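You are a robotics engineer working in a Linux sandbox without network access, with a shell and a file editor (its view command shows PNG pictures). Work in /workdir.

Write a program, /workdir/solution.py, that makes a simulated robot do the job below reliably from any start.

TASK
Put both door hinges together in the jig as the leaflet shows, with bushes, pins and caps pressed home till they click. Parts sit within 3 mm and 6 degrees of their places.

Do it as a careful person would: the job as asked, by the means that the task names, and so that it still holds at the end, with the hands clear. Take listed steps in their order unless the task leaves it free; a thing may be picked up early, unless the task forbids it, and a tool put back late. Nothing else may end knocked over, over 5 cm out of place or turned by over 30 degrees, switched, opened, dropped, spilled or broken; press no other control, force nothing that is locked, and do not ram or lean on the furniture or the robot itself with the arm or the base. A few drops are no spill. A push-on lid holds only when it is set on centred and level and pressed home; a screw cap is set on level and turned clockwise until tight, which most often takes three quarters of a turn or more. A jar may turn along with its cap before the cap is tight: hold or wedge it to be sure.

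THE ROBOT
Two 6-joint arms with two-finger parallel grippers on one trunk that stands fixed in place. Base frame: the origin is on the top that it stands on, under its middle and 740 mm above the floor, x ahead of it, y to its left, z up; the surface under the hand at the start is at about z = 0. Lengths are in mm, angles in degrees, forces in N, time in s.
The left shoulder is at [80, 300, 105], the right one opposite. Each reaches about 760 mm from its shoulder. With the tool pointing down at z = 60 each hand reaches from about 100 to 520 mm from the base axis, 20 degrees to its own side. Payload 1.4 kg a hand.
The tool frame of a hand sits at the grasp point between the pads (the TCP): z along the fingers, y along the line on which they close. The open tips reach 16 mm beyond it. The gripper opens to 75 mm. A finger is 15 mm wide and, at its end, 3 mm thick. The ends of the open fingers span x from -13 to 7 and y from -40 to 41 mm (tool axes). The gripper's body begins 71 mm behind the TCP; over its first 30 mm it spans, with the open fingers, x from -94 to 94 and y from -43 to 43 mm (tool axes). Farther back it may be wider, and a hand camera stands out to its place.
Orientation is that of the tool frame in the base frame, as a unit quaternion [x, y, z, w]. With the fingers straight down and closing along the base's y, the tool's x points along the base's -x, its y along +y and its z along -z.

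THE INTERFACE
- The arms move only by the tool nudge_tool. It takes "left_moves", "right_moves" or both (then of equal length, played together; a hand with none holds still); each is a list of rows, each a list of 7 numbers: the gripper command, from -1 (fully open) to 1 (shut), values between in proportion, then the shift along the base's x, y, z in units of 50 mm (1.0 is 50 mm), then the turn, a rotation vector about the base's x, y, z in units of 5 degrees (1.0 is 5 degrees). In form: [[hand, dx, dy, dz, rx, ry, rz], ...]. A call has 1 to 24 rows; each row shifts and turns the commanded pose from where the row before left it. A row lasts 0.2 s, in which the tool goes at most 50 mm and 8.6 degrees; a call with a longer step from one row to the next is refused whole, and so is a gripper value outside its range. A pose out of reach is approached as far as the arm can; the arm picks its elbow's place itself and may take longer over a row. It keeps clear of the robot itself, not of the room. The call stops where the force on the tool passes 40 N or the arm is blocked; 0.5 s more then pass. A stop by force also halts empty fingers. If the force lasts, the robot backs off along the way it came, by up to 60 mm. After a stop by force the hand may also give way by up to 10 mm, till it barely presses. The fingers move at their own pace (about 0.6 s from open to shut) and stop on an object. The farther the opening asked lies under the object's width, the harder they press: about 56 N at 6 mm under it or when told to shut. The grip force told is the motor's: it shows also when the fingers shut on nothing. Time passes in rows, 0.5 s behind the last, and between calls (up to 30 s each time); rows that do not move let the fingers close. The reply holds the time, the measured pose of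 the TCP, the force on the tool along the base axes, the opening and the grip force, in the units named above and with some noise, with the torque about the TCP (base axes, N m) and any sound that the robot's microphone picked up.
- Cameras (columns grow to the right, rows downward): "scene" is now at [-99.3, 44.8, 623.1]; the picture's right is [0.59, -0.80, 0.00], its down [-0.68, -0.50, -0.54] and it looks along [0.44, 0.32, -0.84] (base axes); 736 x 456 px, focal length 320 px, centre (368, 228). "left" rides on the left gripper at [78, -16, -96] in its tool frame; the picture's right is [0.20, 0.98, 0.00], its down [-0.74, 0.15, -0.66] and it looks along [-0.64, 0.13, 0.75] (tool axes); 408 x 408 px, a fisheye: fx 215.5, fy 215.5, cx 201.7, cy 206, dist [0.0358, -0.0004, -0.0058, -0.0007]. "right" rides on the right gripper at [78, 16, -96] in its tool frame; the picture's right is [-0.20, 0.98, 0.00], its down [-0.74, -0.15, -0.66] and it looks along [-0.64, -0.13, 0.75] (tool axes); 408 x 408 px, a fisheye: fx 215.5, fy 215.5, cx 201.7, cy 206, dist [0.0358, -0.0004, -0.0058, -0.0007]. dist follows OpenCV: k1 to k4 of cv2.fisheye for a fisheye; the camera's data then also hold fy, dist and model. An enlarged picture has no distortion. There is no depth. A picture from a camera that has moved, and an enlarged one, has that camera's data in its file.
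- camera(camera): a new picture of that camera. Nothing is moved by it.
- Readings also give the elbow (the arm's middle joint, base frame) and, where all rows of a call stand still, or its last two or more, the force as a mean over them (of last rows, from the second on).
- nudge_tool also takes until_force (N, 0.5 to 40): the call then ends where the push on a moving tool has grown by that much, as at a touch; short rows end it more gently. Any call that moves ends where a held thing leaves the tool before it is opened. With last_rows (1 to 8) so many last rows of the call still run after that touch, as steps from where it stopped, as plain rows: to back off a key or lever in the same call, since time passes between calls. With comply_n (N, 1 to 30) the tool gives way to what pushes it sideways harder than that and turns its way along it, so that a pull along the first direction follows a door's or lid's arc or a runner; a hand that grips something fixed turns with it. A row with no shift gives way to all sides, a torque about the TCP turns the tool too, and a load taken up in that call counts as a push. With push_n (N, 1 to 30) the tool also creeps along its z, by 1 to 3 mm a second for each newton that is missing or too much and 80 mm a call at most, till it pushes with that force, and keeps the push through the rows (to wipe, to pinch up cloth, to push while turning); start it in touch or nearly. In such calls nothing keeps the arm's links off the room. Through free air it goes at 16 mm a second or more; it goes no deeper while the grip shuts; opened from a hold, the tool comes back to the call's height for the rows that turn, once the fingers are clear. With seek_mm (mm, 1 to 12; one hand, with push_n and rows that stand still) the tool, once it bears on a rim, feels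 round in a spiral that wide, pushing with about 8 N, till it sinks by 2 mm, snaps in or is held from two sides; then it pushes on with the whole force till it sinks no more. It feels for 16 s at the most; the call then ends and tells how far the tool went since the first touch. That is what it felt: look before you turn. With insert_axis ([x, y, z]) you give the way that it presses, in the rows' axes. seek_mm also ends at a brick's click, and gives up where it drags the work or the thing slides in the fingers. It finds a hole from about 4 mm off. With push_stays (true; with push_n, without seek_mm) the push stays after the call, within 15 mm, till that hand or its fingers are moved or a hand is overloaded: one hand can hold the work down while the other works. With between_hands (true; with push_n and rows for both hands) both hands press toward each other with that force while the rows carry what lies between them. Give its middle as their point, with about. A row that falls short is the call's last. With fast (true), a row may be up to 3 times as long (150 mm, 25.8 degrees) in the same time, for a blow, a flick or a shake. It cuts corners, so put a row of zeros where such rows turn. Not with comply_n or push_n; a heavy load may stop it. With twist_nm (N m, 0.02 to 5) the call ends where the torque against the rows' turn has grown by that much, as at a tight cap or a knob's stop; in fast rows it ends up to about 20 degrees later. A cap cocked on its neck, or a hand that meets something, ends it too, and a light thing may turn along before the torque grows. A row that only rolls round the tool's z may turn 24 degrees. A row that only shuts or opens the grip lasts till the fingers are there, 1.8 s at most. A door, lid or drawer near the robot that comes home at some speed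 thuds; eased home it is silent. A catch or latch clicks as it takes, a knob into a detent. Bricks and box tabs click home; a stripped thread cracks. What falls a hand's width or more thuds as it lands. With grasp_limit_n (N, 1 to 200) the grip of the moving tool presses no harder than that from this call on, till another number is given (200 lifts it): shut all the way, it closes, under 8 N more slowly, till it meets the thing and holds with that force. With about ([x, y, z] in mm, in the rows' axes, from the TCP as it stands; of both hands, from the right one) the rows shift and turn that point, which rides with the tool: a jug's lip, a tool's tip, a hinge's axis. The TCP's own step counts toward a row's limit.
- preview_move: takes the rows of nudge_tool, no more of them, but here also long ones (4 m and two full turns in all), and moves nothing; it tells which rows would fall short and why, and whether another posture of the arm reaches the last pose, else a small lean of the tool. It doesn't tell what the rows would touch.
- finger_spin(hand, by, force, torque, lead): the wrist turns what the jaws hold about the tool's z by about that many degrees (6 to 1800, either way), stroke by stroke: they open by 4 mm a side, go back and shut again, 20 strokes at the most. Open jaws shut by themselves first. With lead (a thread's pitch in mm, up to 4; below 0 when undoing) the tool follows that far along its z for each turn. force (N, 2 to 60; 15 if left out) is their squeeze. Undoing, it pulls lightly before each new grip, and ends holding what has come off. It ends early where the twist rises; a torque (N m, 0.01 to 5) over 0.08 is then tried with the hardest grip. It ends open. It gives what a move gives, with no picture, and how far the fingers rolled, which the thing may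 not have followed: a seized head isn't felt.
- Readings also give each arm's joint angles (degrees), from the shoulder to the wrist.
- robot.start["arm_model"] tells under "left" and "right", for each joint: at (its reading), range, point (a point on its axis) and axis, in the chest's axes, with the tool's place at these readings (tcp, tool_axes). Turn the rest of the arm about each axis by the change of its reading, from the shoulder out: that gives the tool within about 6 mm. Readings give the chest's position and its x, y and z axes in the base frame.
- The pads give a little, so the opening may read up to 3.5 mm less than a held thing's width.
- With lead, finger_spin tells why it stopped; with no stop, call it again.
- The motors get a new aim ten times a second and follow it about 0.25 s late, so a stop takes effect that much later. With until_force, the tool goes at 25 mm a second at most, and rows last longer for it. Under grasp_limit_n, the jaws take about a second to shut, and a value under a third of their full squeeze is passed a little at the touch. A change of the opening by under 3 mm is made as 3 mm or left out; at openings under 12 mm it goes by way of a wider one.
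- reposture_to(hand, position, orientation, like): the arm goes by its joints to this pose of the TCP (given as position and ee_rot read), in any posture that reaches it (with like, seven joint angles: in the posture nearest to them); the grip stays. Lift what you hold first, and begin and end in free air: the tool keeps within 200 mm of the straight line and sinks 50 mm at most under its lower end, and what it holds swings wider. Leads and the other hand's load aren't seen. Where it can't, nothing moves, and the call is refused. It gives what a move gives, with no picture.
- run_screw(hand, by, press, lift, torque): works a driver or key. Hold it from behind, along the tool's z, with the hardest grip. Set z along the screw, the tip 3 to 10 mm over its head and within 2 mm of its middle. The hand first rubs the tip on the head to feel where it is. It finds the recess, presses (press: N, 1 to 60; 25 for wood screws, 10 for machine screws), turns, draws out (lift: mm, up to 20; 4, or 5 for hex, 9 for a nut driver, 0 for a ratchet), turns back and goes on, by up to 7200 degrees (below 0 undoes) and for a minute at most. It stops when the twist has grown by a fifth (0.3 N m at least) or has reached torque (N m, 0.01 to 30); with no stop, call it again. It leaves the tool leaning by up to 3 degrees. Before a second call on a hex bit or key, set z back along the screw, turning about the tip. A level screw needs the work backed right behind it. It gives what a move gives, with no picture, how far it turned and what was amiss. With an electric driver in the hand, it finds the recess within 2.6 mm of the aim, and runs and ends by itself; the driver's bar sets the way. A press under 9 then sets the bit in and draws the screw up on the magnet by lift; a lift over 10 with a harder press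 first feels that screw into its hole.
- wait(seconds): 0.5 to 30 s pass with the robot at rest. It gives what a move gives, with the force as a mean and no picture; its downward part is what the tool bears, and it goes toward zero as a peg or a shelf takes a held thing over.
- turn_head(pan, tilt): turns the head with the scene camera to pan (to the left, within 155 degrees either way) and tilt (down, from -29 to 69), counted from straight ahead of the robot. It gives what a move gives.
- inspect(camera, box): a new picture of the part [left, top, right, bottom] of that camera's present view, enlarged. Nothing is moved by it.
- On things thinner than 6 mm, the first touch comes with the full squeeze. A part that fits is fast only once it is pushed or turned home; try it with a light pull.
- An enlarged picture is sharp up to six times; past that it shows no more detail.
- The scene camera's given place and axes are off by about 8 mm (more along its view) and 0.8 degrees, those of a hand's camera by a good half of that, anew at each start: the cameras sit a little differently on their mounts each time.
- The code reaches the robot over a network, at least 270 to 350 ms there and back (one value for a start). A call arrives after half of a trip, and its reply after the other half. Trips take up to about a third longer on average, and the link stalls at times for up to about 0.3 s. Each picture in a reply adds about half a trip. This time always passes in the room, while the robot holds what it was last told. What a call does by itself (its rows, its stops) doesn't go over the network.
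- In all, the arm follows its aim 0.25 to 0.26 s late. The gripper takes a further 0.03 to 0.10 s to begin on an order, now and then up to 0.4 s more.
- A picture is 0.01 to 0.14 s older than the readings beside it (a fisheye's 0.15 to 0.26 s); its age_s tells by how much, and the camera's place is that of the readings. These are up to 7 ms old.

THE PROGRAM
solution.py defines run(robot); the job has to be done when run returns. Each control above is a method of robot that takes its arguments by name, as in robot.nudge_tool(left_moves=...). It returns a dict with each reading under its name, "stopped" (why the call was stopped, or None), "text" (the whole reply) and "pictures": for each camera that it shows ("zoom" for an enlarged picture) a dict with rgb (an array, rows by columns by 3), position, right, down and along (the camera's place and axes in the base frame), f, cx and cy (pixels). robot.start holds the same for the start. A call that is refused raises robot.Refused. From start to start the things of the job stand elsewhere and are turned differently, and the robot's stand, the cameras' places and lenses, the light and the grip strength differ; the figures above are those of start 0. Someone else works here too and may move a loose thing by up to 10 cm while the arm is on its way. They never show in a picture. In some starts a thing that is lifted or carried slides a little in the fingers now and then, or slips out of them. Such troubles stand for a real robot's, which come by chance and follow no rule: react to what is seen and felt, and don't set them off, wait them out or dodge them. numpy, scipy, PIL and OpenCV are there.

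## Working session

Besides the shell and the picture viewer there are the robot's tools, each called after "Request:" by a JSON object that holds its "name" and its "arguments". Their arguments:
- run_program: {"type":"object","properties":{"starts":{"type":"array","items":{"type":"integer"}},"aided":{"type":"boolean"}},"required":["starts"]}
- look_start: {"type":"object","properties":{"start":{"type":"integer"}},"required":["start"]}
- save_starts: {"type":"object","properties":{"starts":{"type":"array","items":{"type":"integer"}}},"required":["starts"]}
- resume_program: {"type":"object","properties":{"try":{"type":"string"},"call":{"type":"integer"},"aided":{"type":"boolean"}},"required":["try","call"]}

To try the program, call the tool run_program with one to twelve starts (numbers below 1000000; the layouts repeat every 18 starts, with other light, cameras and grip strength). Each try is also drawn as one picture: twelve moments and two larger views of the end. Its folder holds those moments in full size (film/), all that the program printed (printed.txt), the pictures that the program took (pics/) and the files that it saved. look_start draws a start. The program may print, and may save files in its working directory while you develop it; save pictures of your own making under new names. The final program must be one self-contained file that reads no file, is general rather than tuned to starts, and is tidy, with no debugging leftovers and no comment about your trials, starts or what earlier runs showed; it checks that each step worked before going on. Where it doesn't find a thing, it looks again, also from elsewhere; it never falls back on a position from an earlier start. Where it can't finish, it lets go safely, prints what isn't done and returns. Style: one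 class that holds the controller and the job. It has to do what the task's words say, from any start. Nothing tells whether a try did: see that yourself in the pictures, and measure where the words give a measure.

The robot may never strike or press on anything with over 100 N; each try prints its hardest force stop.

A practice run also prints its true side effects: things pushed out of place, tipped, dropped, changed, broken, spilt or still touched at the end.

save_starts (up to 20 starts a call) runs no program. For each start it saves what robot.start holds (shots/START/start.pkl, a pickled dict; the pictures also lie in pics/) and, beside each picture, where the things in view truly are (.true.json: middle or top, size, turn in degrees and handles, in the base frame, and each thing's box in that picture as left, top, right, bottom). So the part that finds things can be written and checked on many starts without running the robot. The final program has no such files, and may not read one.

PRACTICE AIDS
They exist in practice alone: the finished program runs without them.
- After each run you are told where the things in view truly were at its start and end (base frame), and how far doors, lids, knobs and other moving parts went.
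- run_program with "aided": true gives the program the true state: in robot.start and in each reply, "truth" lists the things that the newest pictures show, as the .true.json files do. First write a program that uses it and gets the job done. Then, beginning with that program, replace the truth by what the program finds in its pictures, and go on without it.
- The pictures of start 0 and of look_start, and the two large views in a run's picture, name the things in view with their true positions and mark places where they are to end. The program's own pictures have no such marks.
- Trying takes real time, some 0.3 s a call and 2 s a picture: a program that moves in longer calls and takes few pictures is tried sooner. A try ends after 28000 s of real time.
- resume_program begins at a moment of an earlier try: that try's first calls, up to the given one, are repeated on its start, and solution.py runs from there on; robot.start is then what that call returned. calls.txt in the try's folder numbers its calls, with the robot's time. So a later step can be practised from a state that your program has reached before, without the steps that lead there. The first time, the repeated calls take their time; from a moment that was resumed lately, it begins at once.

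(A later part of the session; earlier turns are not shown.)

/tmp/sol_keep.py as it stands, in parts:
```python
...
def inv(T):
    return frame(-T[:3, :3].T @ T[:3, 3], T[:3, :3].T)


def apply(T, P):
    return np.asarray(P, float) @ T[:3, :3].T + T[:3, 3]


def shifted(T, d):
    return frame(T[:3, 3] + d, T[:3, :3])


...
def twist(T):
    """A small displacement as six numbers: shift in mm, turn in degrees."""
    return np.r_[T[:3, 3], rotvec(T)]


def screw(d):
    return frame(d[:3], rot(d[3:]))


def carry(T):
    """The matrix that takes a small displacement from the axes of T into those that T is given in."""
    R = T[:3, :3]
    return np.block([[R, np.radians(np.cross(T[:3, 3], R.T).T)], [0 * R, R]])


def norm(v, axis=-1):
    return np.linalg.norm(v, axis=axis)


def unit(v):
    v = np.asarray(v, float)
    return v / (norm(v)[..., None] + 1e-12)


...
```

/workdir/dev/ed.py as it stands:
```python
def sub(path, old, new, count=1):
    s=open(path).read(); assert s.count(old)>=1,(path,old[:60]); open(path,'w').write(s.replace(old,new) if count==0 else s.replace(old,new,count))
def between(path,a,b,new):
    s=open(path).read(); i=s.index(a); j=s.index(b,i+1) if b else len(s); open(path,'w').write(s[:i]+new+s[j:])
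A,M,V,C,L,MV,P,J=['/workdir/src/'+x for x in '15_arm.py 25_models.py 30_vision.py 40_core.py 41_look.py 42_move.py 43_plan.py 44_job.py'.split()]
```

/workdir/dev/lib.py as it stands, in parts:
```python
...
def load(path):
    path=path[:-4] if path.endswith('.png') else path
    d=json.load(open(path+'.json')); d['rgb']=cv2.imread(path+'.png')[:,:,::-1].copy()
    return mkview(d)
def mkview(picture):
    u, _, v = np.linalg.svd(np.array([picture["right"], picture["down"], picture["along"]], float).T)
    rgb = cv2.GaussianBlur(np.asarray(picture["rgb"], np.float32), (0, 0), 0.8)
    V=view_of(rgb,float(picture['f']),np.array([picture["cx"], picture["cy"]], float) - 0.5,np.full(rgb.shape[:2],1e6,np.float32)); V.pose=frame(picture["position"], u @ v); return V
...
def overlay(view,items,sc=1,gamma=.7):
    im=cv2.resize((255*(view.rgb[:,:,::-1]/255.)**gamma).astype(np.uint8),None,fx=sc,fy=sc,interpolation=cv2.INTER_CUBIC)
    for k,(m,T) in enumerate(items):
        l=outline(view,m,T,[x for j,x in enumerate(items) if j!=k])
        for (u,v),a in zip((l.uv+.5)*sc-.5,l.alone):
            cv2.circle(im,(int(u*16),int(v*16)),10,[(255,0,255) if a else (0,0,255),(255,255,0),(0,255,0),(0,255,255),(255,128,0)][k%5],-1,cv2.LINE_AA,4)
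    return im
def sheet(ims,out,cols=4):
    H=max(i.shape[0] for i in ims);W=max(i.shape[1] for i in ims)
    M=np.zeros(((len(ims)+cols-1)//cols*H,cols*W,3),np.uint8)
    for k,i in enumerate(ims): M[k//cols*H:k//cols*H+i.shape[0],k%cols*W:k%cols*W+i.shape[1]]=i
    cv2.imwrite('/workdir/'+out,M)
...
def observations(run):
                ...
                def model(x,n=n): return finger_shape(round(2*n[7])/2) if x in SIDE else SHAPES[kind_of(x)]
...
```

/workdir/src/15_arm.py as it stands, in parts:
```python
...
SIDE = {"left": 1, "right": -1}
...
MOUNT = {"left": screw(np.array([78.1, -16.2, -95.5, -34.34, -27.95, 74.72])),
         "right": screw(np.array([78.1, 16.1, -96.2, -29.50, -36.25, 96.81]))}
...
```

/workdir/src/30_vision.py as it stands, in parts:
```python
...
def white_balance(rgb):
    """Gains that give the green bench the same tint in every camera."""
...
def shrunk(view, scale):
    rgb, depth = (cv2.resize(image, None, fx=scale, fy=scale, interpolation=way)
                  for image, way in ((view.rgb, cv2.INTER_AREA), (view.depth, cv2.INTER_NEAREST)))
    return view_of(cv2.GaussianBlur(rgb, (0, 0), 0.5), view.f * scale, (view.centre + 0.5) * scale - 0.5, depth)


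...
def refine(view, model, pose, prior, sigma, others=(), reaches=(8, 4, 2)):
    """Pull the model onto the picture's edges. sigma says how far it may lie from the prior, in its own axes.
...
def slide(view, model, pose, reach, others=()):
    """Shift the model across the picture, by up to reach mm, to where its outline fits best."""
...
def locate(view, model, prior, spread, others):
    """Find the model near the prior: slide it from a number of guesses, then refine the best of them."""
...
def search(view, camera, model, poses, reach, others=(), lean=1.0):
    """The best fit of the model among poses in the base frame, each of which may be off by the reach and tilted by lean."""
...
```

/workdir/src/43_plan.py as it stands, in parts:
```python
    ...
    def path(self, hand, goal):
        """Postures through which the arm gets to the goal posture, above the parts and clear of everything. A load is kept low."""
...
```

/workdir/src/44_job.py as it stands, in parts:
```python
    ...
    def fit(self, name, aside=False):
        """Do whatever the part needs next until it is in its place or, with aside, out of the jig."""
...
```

View /workdir/view/a.png

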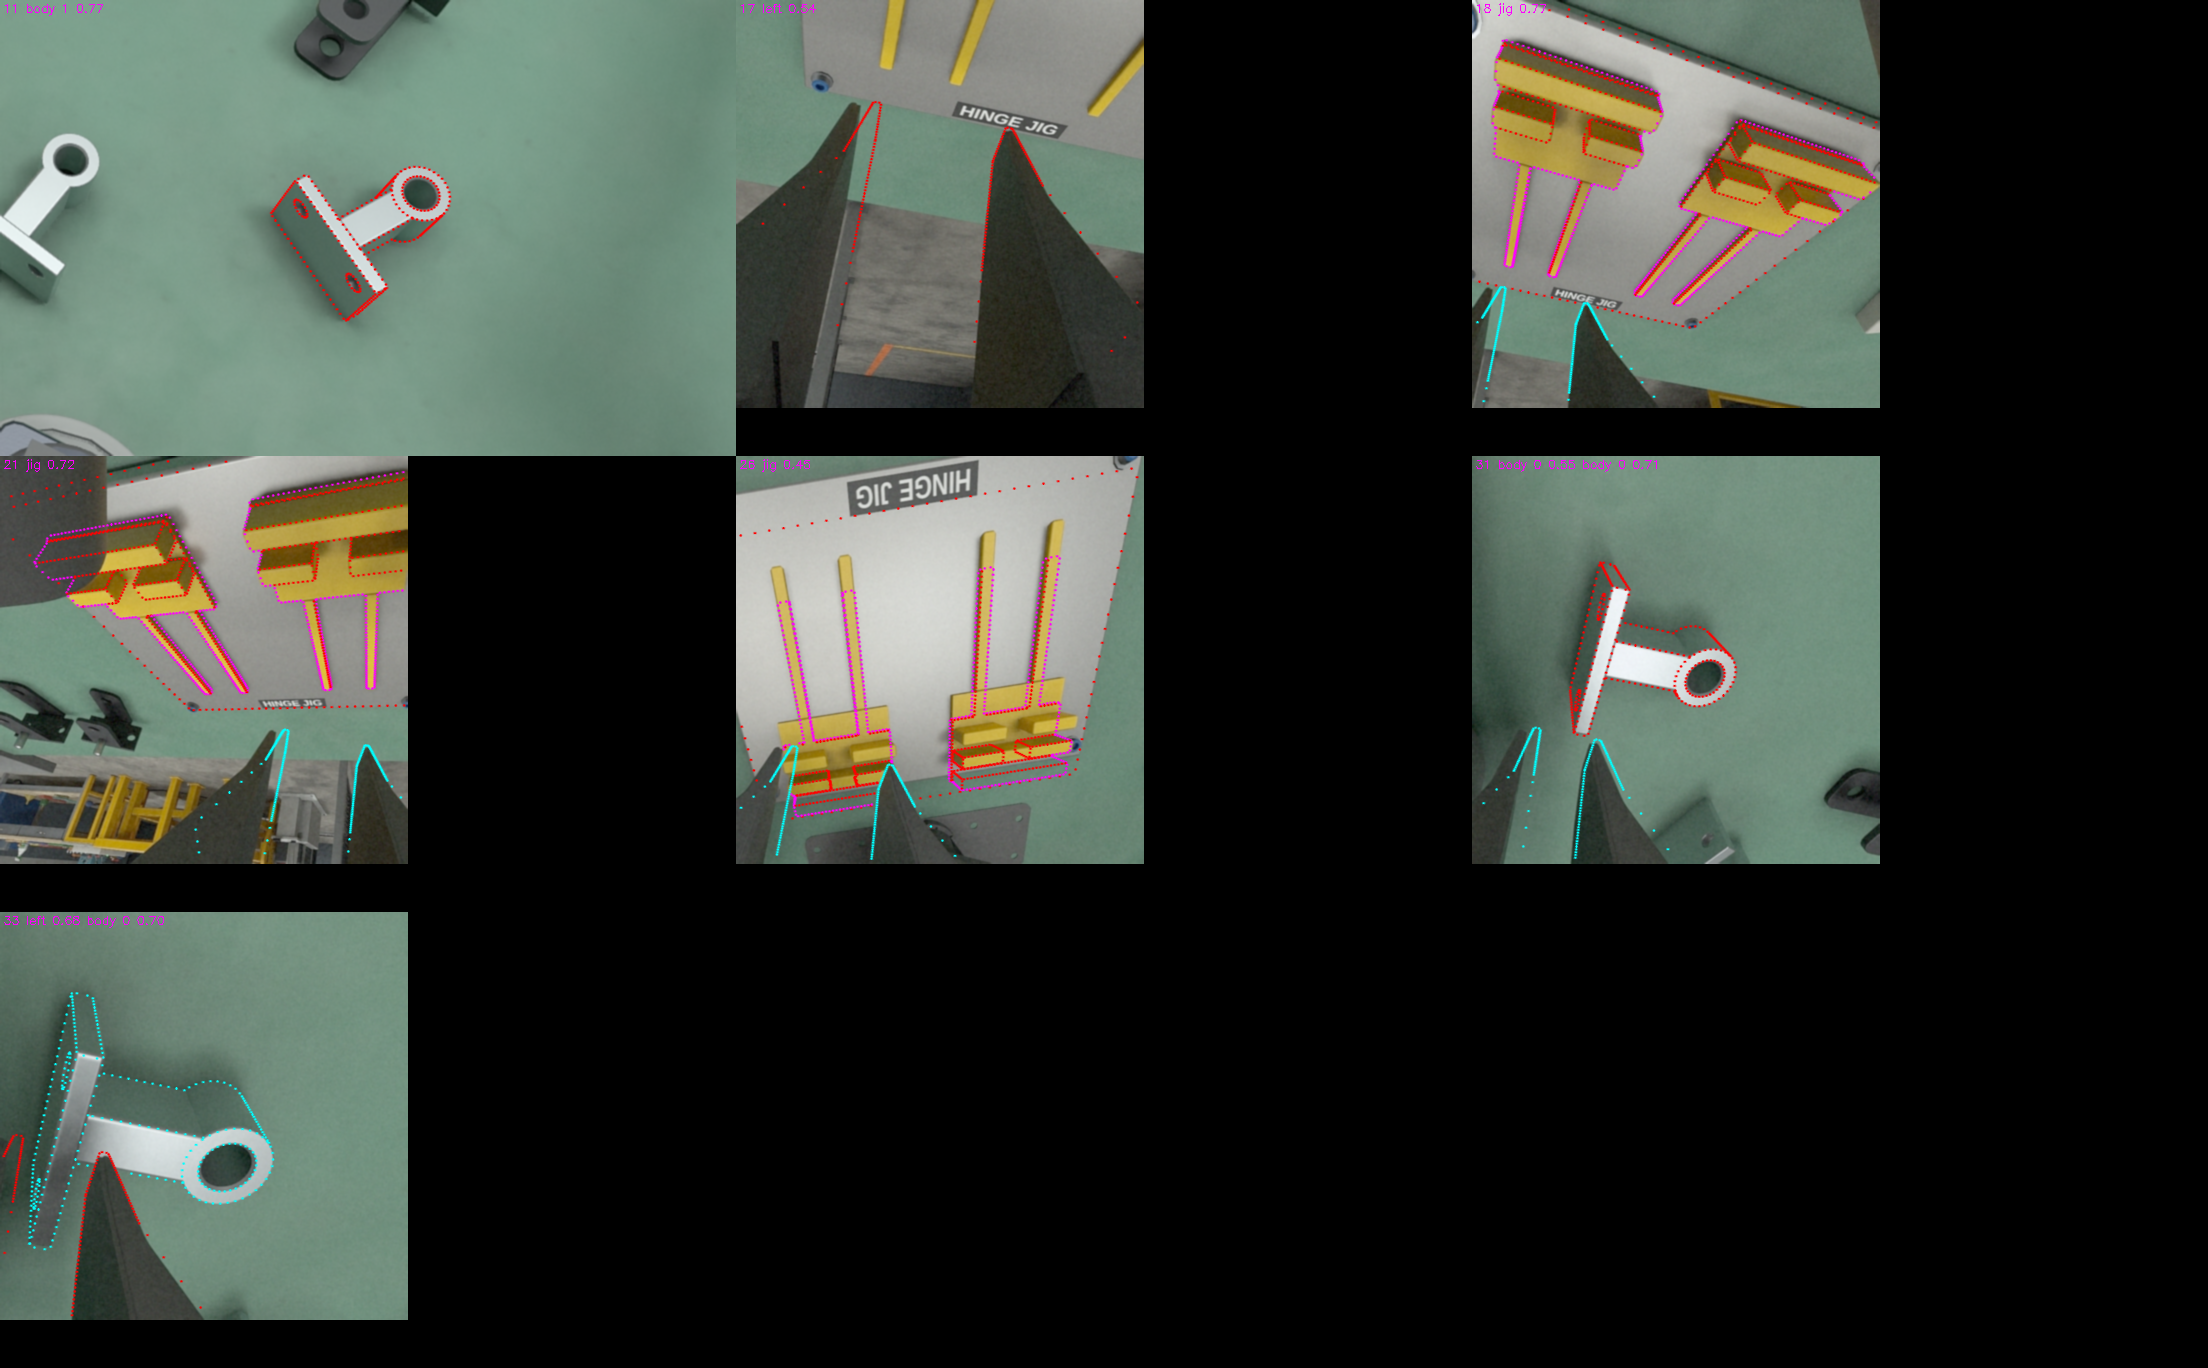

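```bash
cd /workdir/dev && python3 - <<'E'
import glob,re,numpy as np,collections
np.set_printoptions(precision=2,suppress=True,linewidth=170)
R=collections.defaultdict(list); first=[]
for f in sorted(glob.glob('../runs/0[23]*/log.txt')):
    run=f.split('/')[2]
    if run[:3]<'027': continue
    seen=set()
    for m in re.finditer(r'#(\d+) see (\w+)( \d)?\s+found ([\d.]+) n\s+(\d+).*?surprise\s+(-?[\d.]+) \[(.*)\]',open(f).read()):
        k=m[2]; fo,n,su=float(m[4]),int(m[5]),float(m[6])
        if su<0: continue
        if k in('left','right'):
            if k not in seen: first.append((fo,su,run,k,m[7])); seen.add(k); continue
            k='finger'
        if run!='039_start61': R[k].append((fo,n,su))
for k,v in R.items():
    v=np.array(v); v=v[v[:,1]>=15]; print(k,len(v),'found',np.percentile(v[:,0],[.2,1,3,10,50]),'surprise',np.percentile(v[v[:,0]>.55,2],[50,90,97,99,99.8]))
first.sort(); print(len(first)); [print(x) for x in first[:7]]
D=np.array([[float(x) for x in r[4].split()] for r in first if r[0]>.7]); print(D.mean(0),D.std(0),np.abs(D).max(0))
E
```

```text
jig 2023 found [0.36 0.5  0.56 0.64 0.77] surprise [ 3.3   9.8  15.91 21.14 29.23]
body 1770 found [0.09 0.3  0.5  0.62 0.71] surprise [  4.4   15.64  28.12  39.5  103.66]
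finger 532 found [0.48 0.57 0.6  0.65 0.77] surprise [ 8.2  18.44 26.23 30.55 46.32]
bush 699 found [0.07 0.35 0.44 0.58 0.69] surprise [ 1.8   8.1  14.9  24.43 37.55]
fork 1270 found [0.4  0.62 0.64 0.67 0.75] surprise [  2.8    8.55  15.71  41.06 106.15]
pin 414 found [0.39 0.57 0.64 0.72 0.8 ] surprise [ 1.8   4.8   8.69 21.82 28.98]
roller 380 found [0.01 0.5  0.65 0.72 0.8 ] surprise [ 1.8   5.8   8.7  16.95 22.92]
cap 424 found [0.   0.5  0.58 0.66 0.84] surprise [ 1.5   5.3  10.98 14.94 25.13]
78
(0.46, 16.9, '027_start31', 'right', ' 7.19  0.61  4.42  0.83  1.05 -0.3 ')
(0.5, 15.9, '039_start64', 'right', '-0.11 -1.59  1.72  0.43  1.22 -0.61')
(0.54, 10.5, '039_start61', 'left', ' 3.16  1.68  6.8  -0.45  0.68  0.6 ')
(0.69, 30.2, '032_start21', 'left', ' 2.63  1.73 -1.7  -1.06  0.72 -1.51')
(0.74, 5.6, '032_start28', 'left', ' 3.99 -1.96  0.53 -0.51  0.31 -0.45')
(0.74, 12.6, '039_start57', 'left', '-1.43  1.52 -3.64 -0.5   0.65 -0.88')
(0.75, 8.5, '031_start35', 'left', '-0.71  1.8   3.03 -0.75  0.41 -0.55')
[ 1.57 -0.34 -1.06  0.06  0.68  0.1 ] [3.88 2.47 3.91 0.65 0.27 0.79] [12.18  8.48  8.93  1.18  1.21  1.27]
```

```bash
cd /workdir && cat > /tmp/e5.py <<'E'
exec(open('dev/ed.py').read())
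between(V,'def locate(','def search(','''def locate(view, model, prior, spread, others, efforts=(1,)):
    """Find the model near the prior: slide it from a number of guesses, then refine the best of them.

    While the fit is poor, the search is repeated with the next effort."""
    ray = inv(prior)[:3, 3] - model.middle
    across = np.eye(3) - np.outer(unit(ray), unit(ray))
    reach = 2.5 * np.sqrt(0.8 + np.diag(across @ spread[:3, :3] @ across).max())
    pixels, turn = reach * view.f / norm(ray), min(np.sqrt(np.diag(spread)[3:].max()), 20)
    rng, inverse = np.random.default_rng(0), np.linalg.inv(spread)

    def merit(fit):
        d = twist(inv(prior) @ fit.pose)
        return fit.support * np.exp(-0.006 * d @ inverse @ d)

    fits = [refine(view, model, prior, prior, spread, others)]
    for effort in efforts:
        guesses, wider = [], effort ** 0.3
        for k in range(effort * int(np.clip(pixels / 5, 1, 10) + turn)):
            pose = prior @ screw((k > 0) * wider * rng.multivariate_normal(np.zeros(6), spread))
            was, now = apply(prior, model.middle), apply(pose, model.middle)
            guesses.append(slide(view, model, shifted(pose, was * now[2] / was[2] - now), wider * reach, others))
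        guesses.sort(key=lambda guess: -guess[0])
        fits += [refine(view, model, pose, prior, spread, others) for _, pose in guesses[:effort + 2 * (pixels > 20) + int(turn / 2)]]
        best = refine(view, model, max(fits, key=merit).pose, prior, spread, others, reaches=(3, 2))
        if best.found > 0.68:
            break
    return best


''')
E
python3 /tmp/e5.py; sed -n '/def observations/,$p' dev/lib.py; cat > dev/t14.py <<'E'
from lib import *
import os
ims=[]; T=0
for p in sorted(glob.glob('../runs/0[23]*')):
    run=p.split('/')[-1]
    if run[:3]<'027' or not os.path.exists(p+'/log.pkl'): continue
    G={c:white_balance(cv2.imread(p+'/pics/000_%s.png'%c)[:,:,::-1]) for c in('left','right')}; seen=set()
    try: O=list(observations(run))
    except Exception as e: continue
    for o in O:
        if o.name not in SIDE or o.name in seen: continue
        seen.add(o.name)
        d=json.load(open(o.file[:-4]+'.json')); d['rgb']=cv2.imread(o.file)[:,:,::-1]*G[o.name]; v=mkview(d)
        dist=norm(o.pose[:3,3])
        if v.f>5.5*dist: v=shrunk(v,5*dist/v.f)
        prior=inv(MOUNT[o.name]); A=carry(MOUNT[o.name]); spread=A@np.diag(np.array((4,4,4,.35,.35,.35))**2)@A.T+.01*np.eye(6)
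        t=time.time(); f=locate(v,o.model,prior,spread,[],(1,6)); T+=time.time()-t
        if f.found<.76 or abs(f.found-o.found)>.03:
            print(run,o.name,'%.2f -> %.2f'%(o.found,f.found),twist(inv(prior)@f.pose)); ims.append(cv2.resize(overlay(v,[(o.model,f.pose)]),(260,260)))
print(T); sheet(ims,'view/a.png',5)
E
cd dev; python3 t14.py
```

```text
def observations(run):
    d,log,notes=rlog(run); idx=[i for i,(n,k,r) in enumerate(log) if n in('inspect','camera') and 'refused' not in r]
    fs=[f for f in sorted(glob.glob(d+'/pics/*.png'),key=lambda f:int(f.split('/')[-1].split('_')[0])) if not f.split('/')[-1].startswith('000')]
    for i,f in zip(idx,fs):
        for n in notes:
            if n[0]==i and n[1]=='observe':
                def model(x,n=n): return finger_shape(round(2*n[7])/2) if x in SIDE else SHAPES[kind_of(x)]
                src=n[8].split()[0]
                yield SimpleNamespace(call=i,file=f,name=n[2],prior=n[3],pose=n[4],found=n[5],model=model(n[2]),cam=src,others=[(model(x),T) for x,T in n[6].items() if x!=n[2] and (x not in SIDE or x==src)])
027_start31 right 0.46 -> 0.85 [12.19  3.6  -5.17  0.77  1.17  0.59]
031_start35 left 0.75 -> 0.75 [-0.7   1.8   3.02 -0.75  0.41 -0.54]
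032_start21 left 0.69 -> 0.69 [ 2.66  1.71 -1.76 -1.07  0.71 -1.5 ]
032_start28 left 0.74 -> 0.74 [ 3.99 -1.96  0.53 -0.51  0.32 -0.44]
037_start43 right 0.76 -> 0.76 [-1.78 -1.66  2.39  0.9   1.22  0.61]
039_start57 left 0.74 -> 0.74 [-1.62  1.56 -3.33 -0.52  0.68 -0.89]
039_start61 left 0.54 -> 0.86 [11.49 -3.31 -8.37 -0.59  1.07 -0.88]
039_start64 right 0.50 -> 0.83 [  7.19   2.65 -10.34   0.59   0.85   0.85]
6.03118634223938
```

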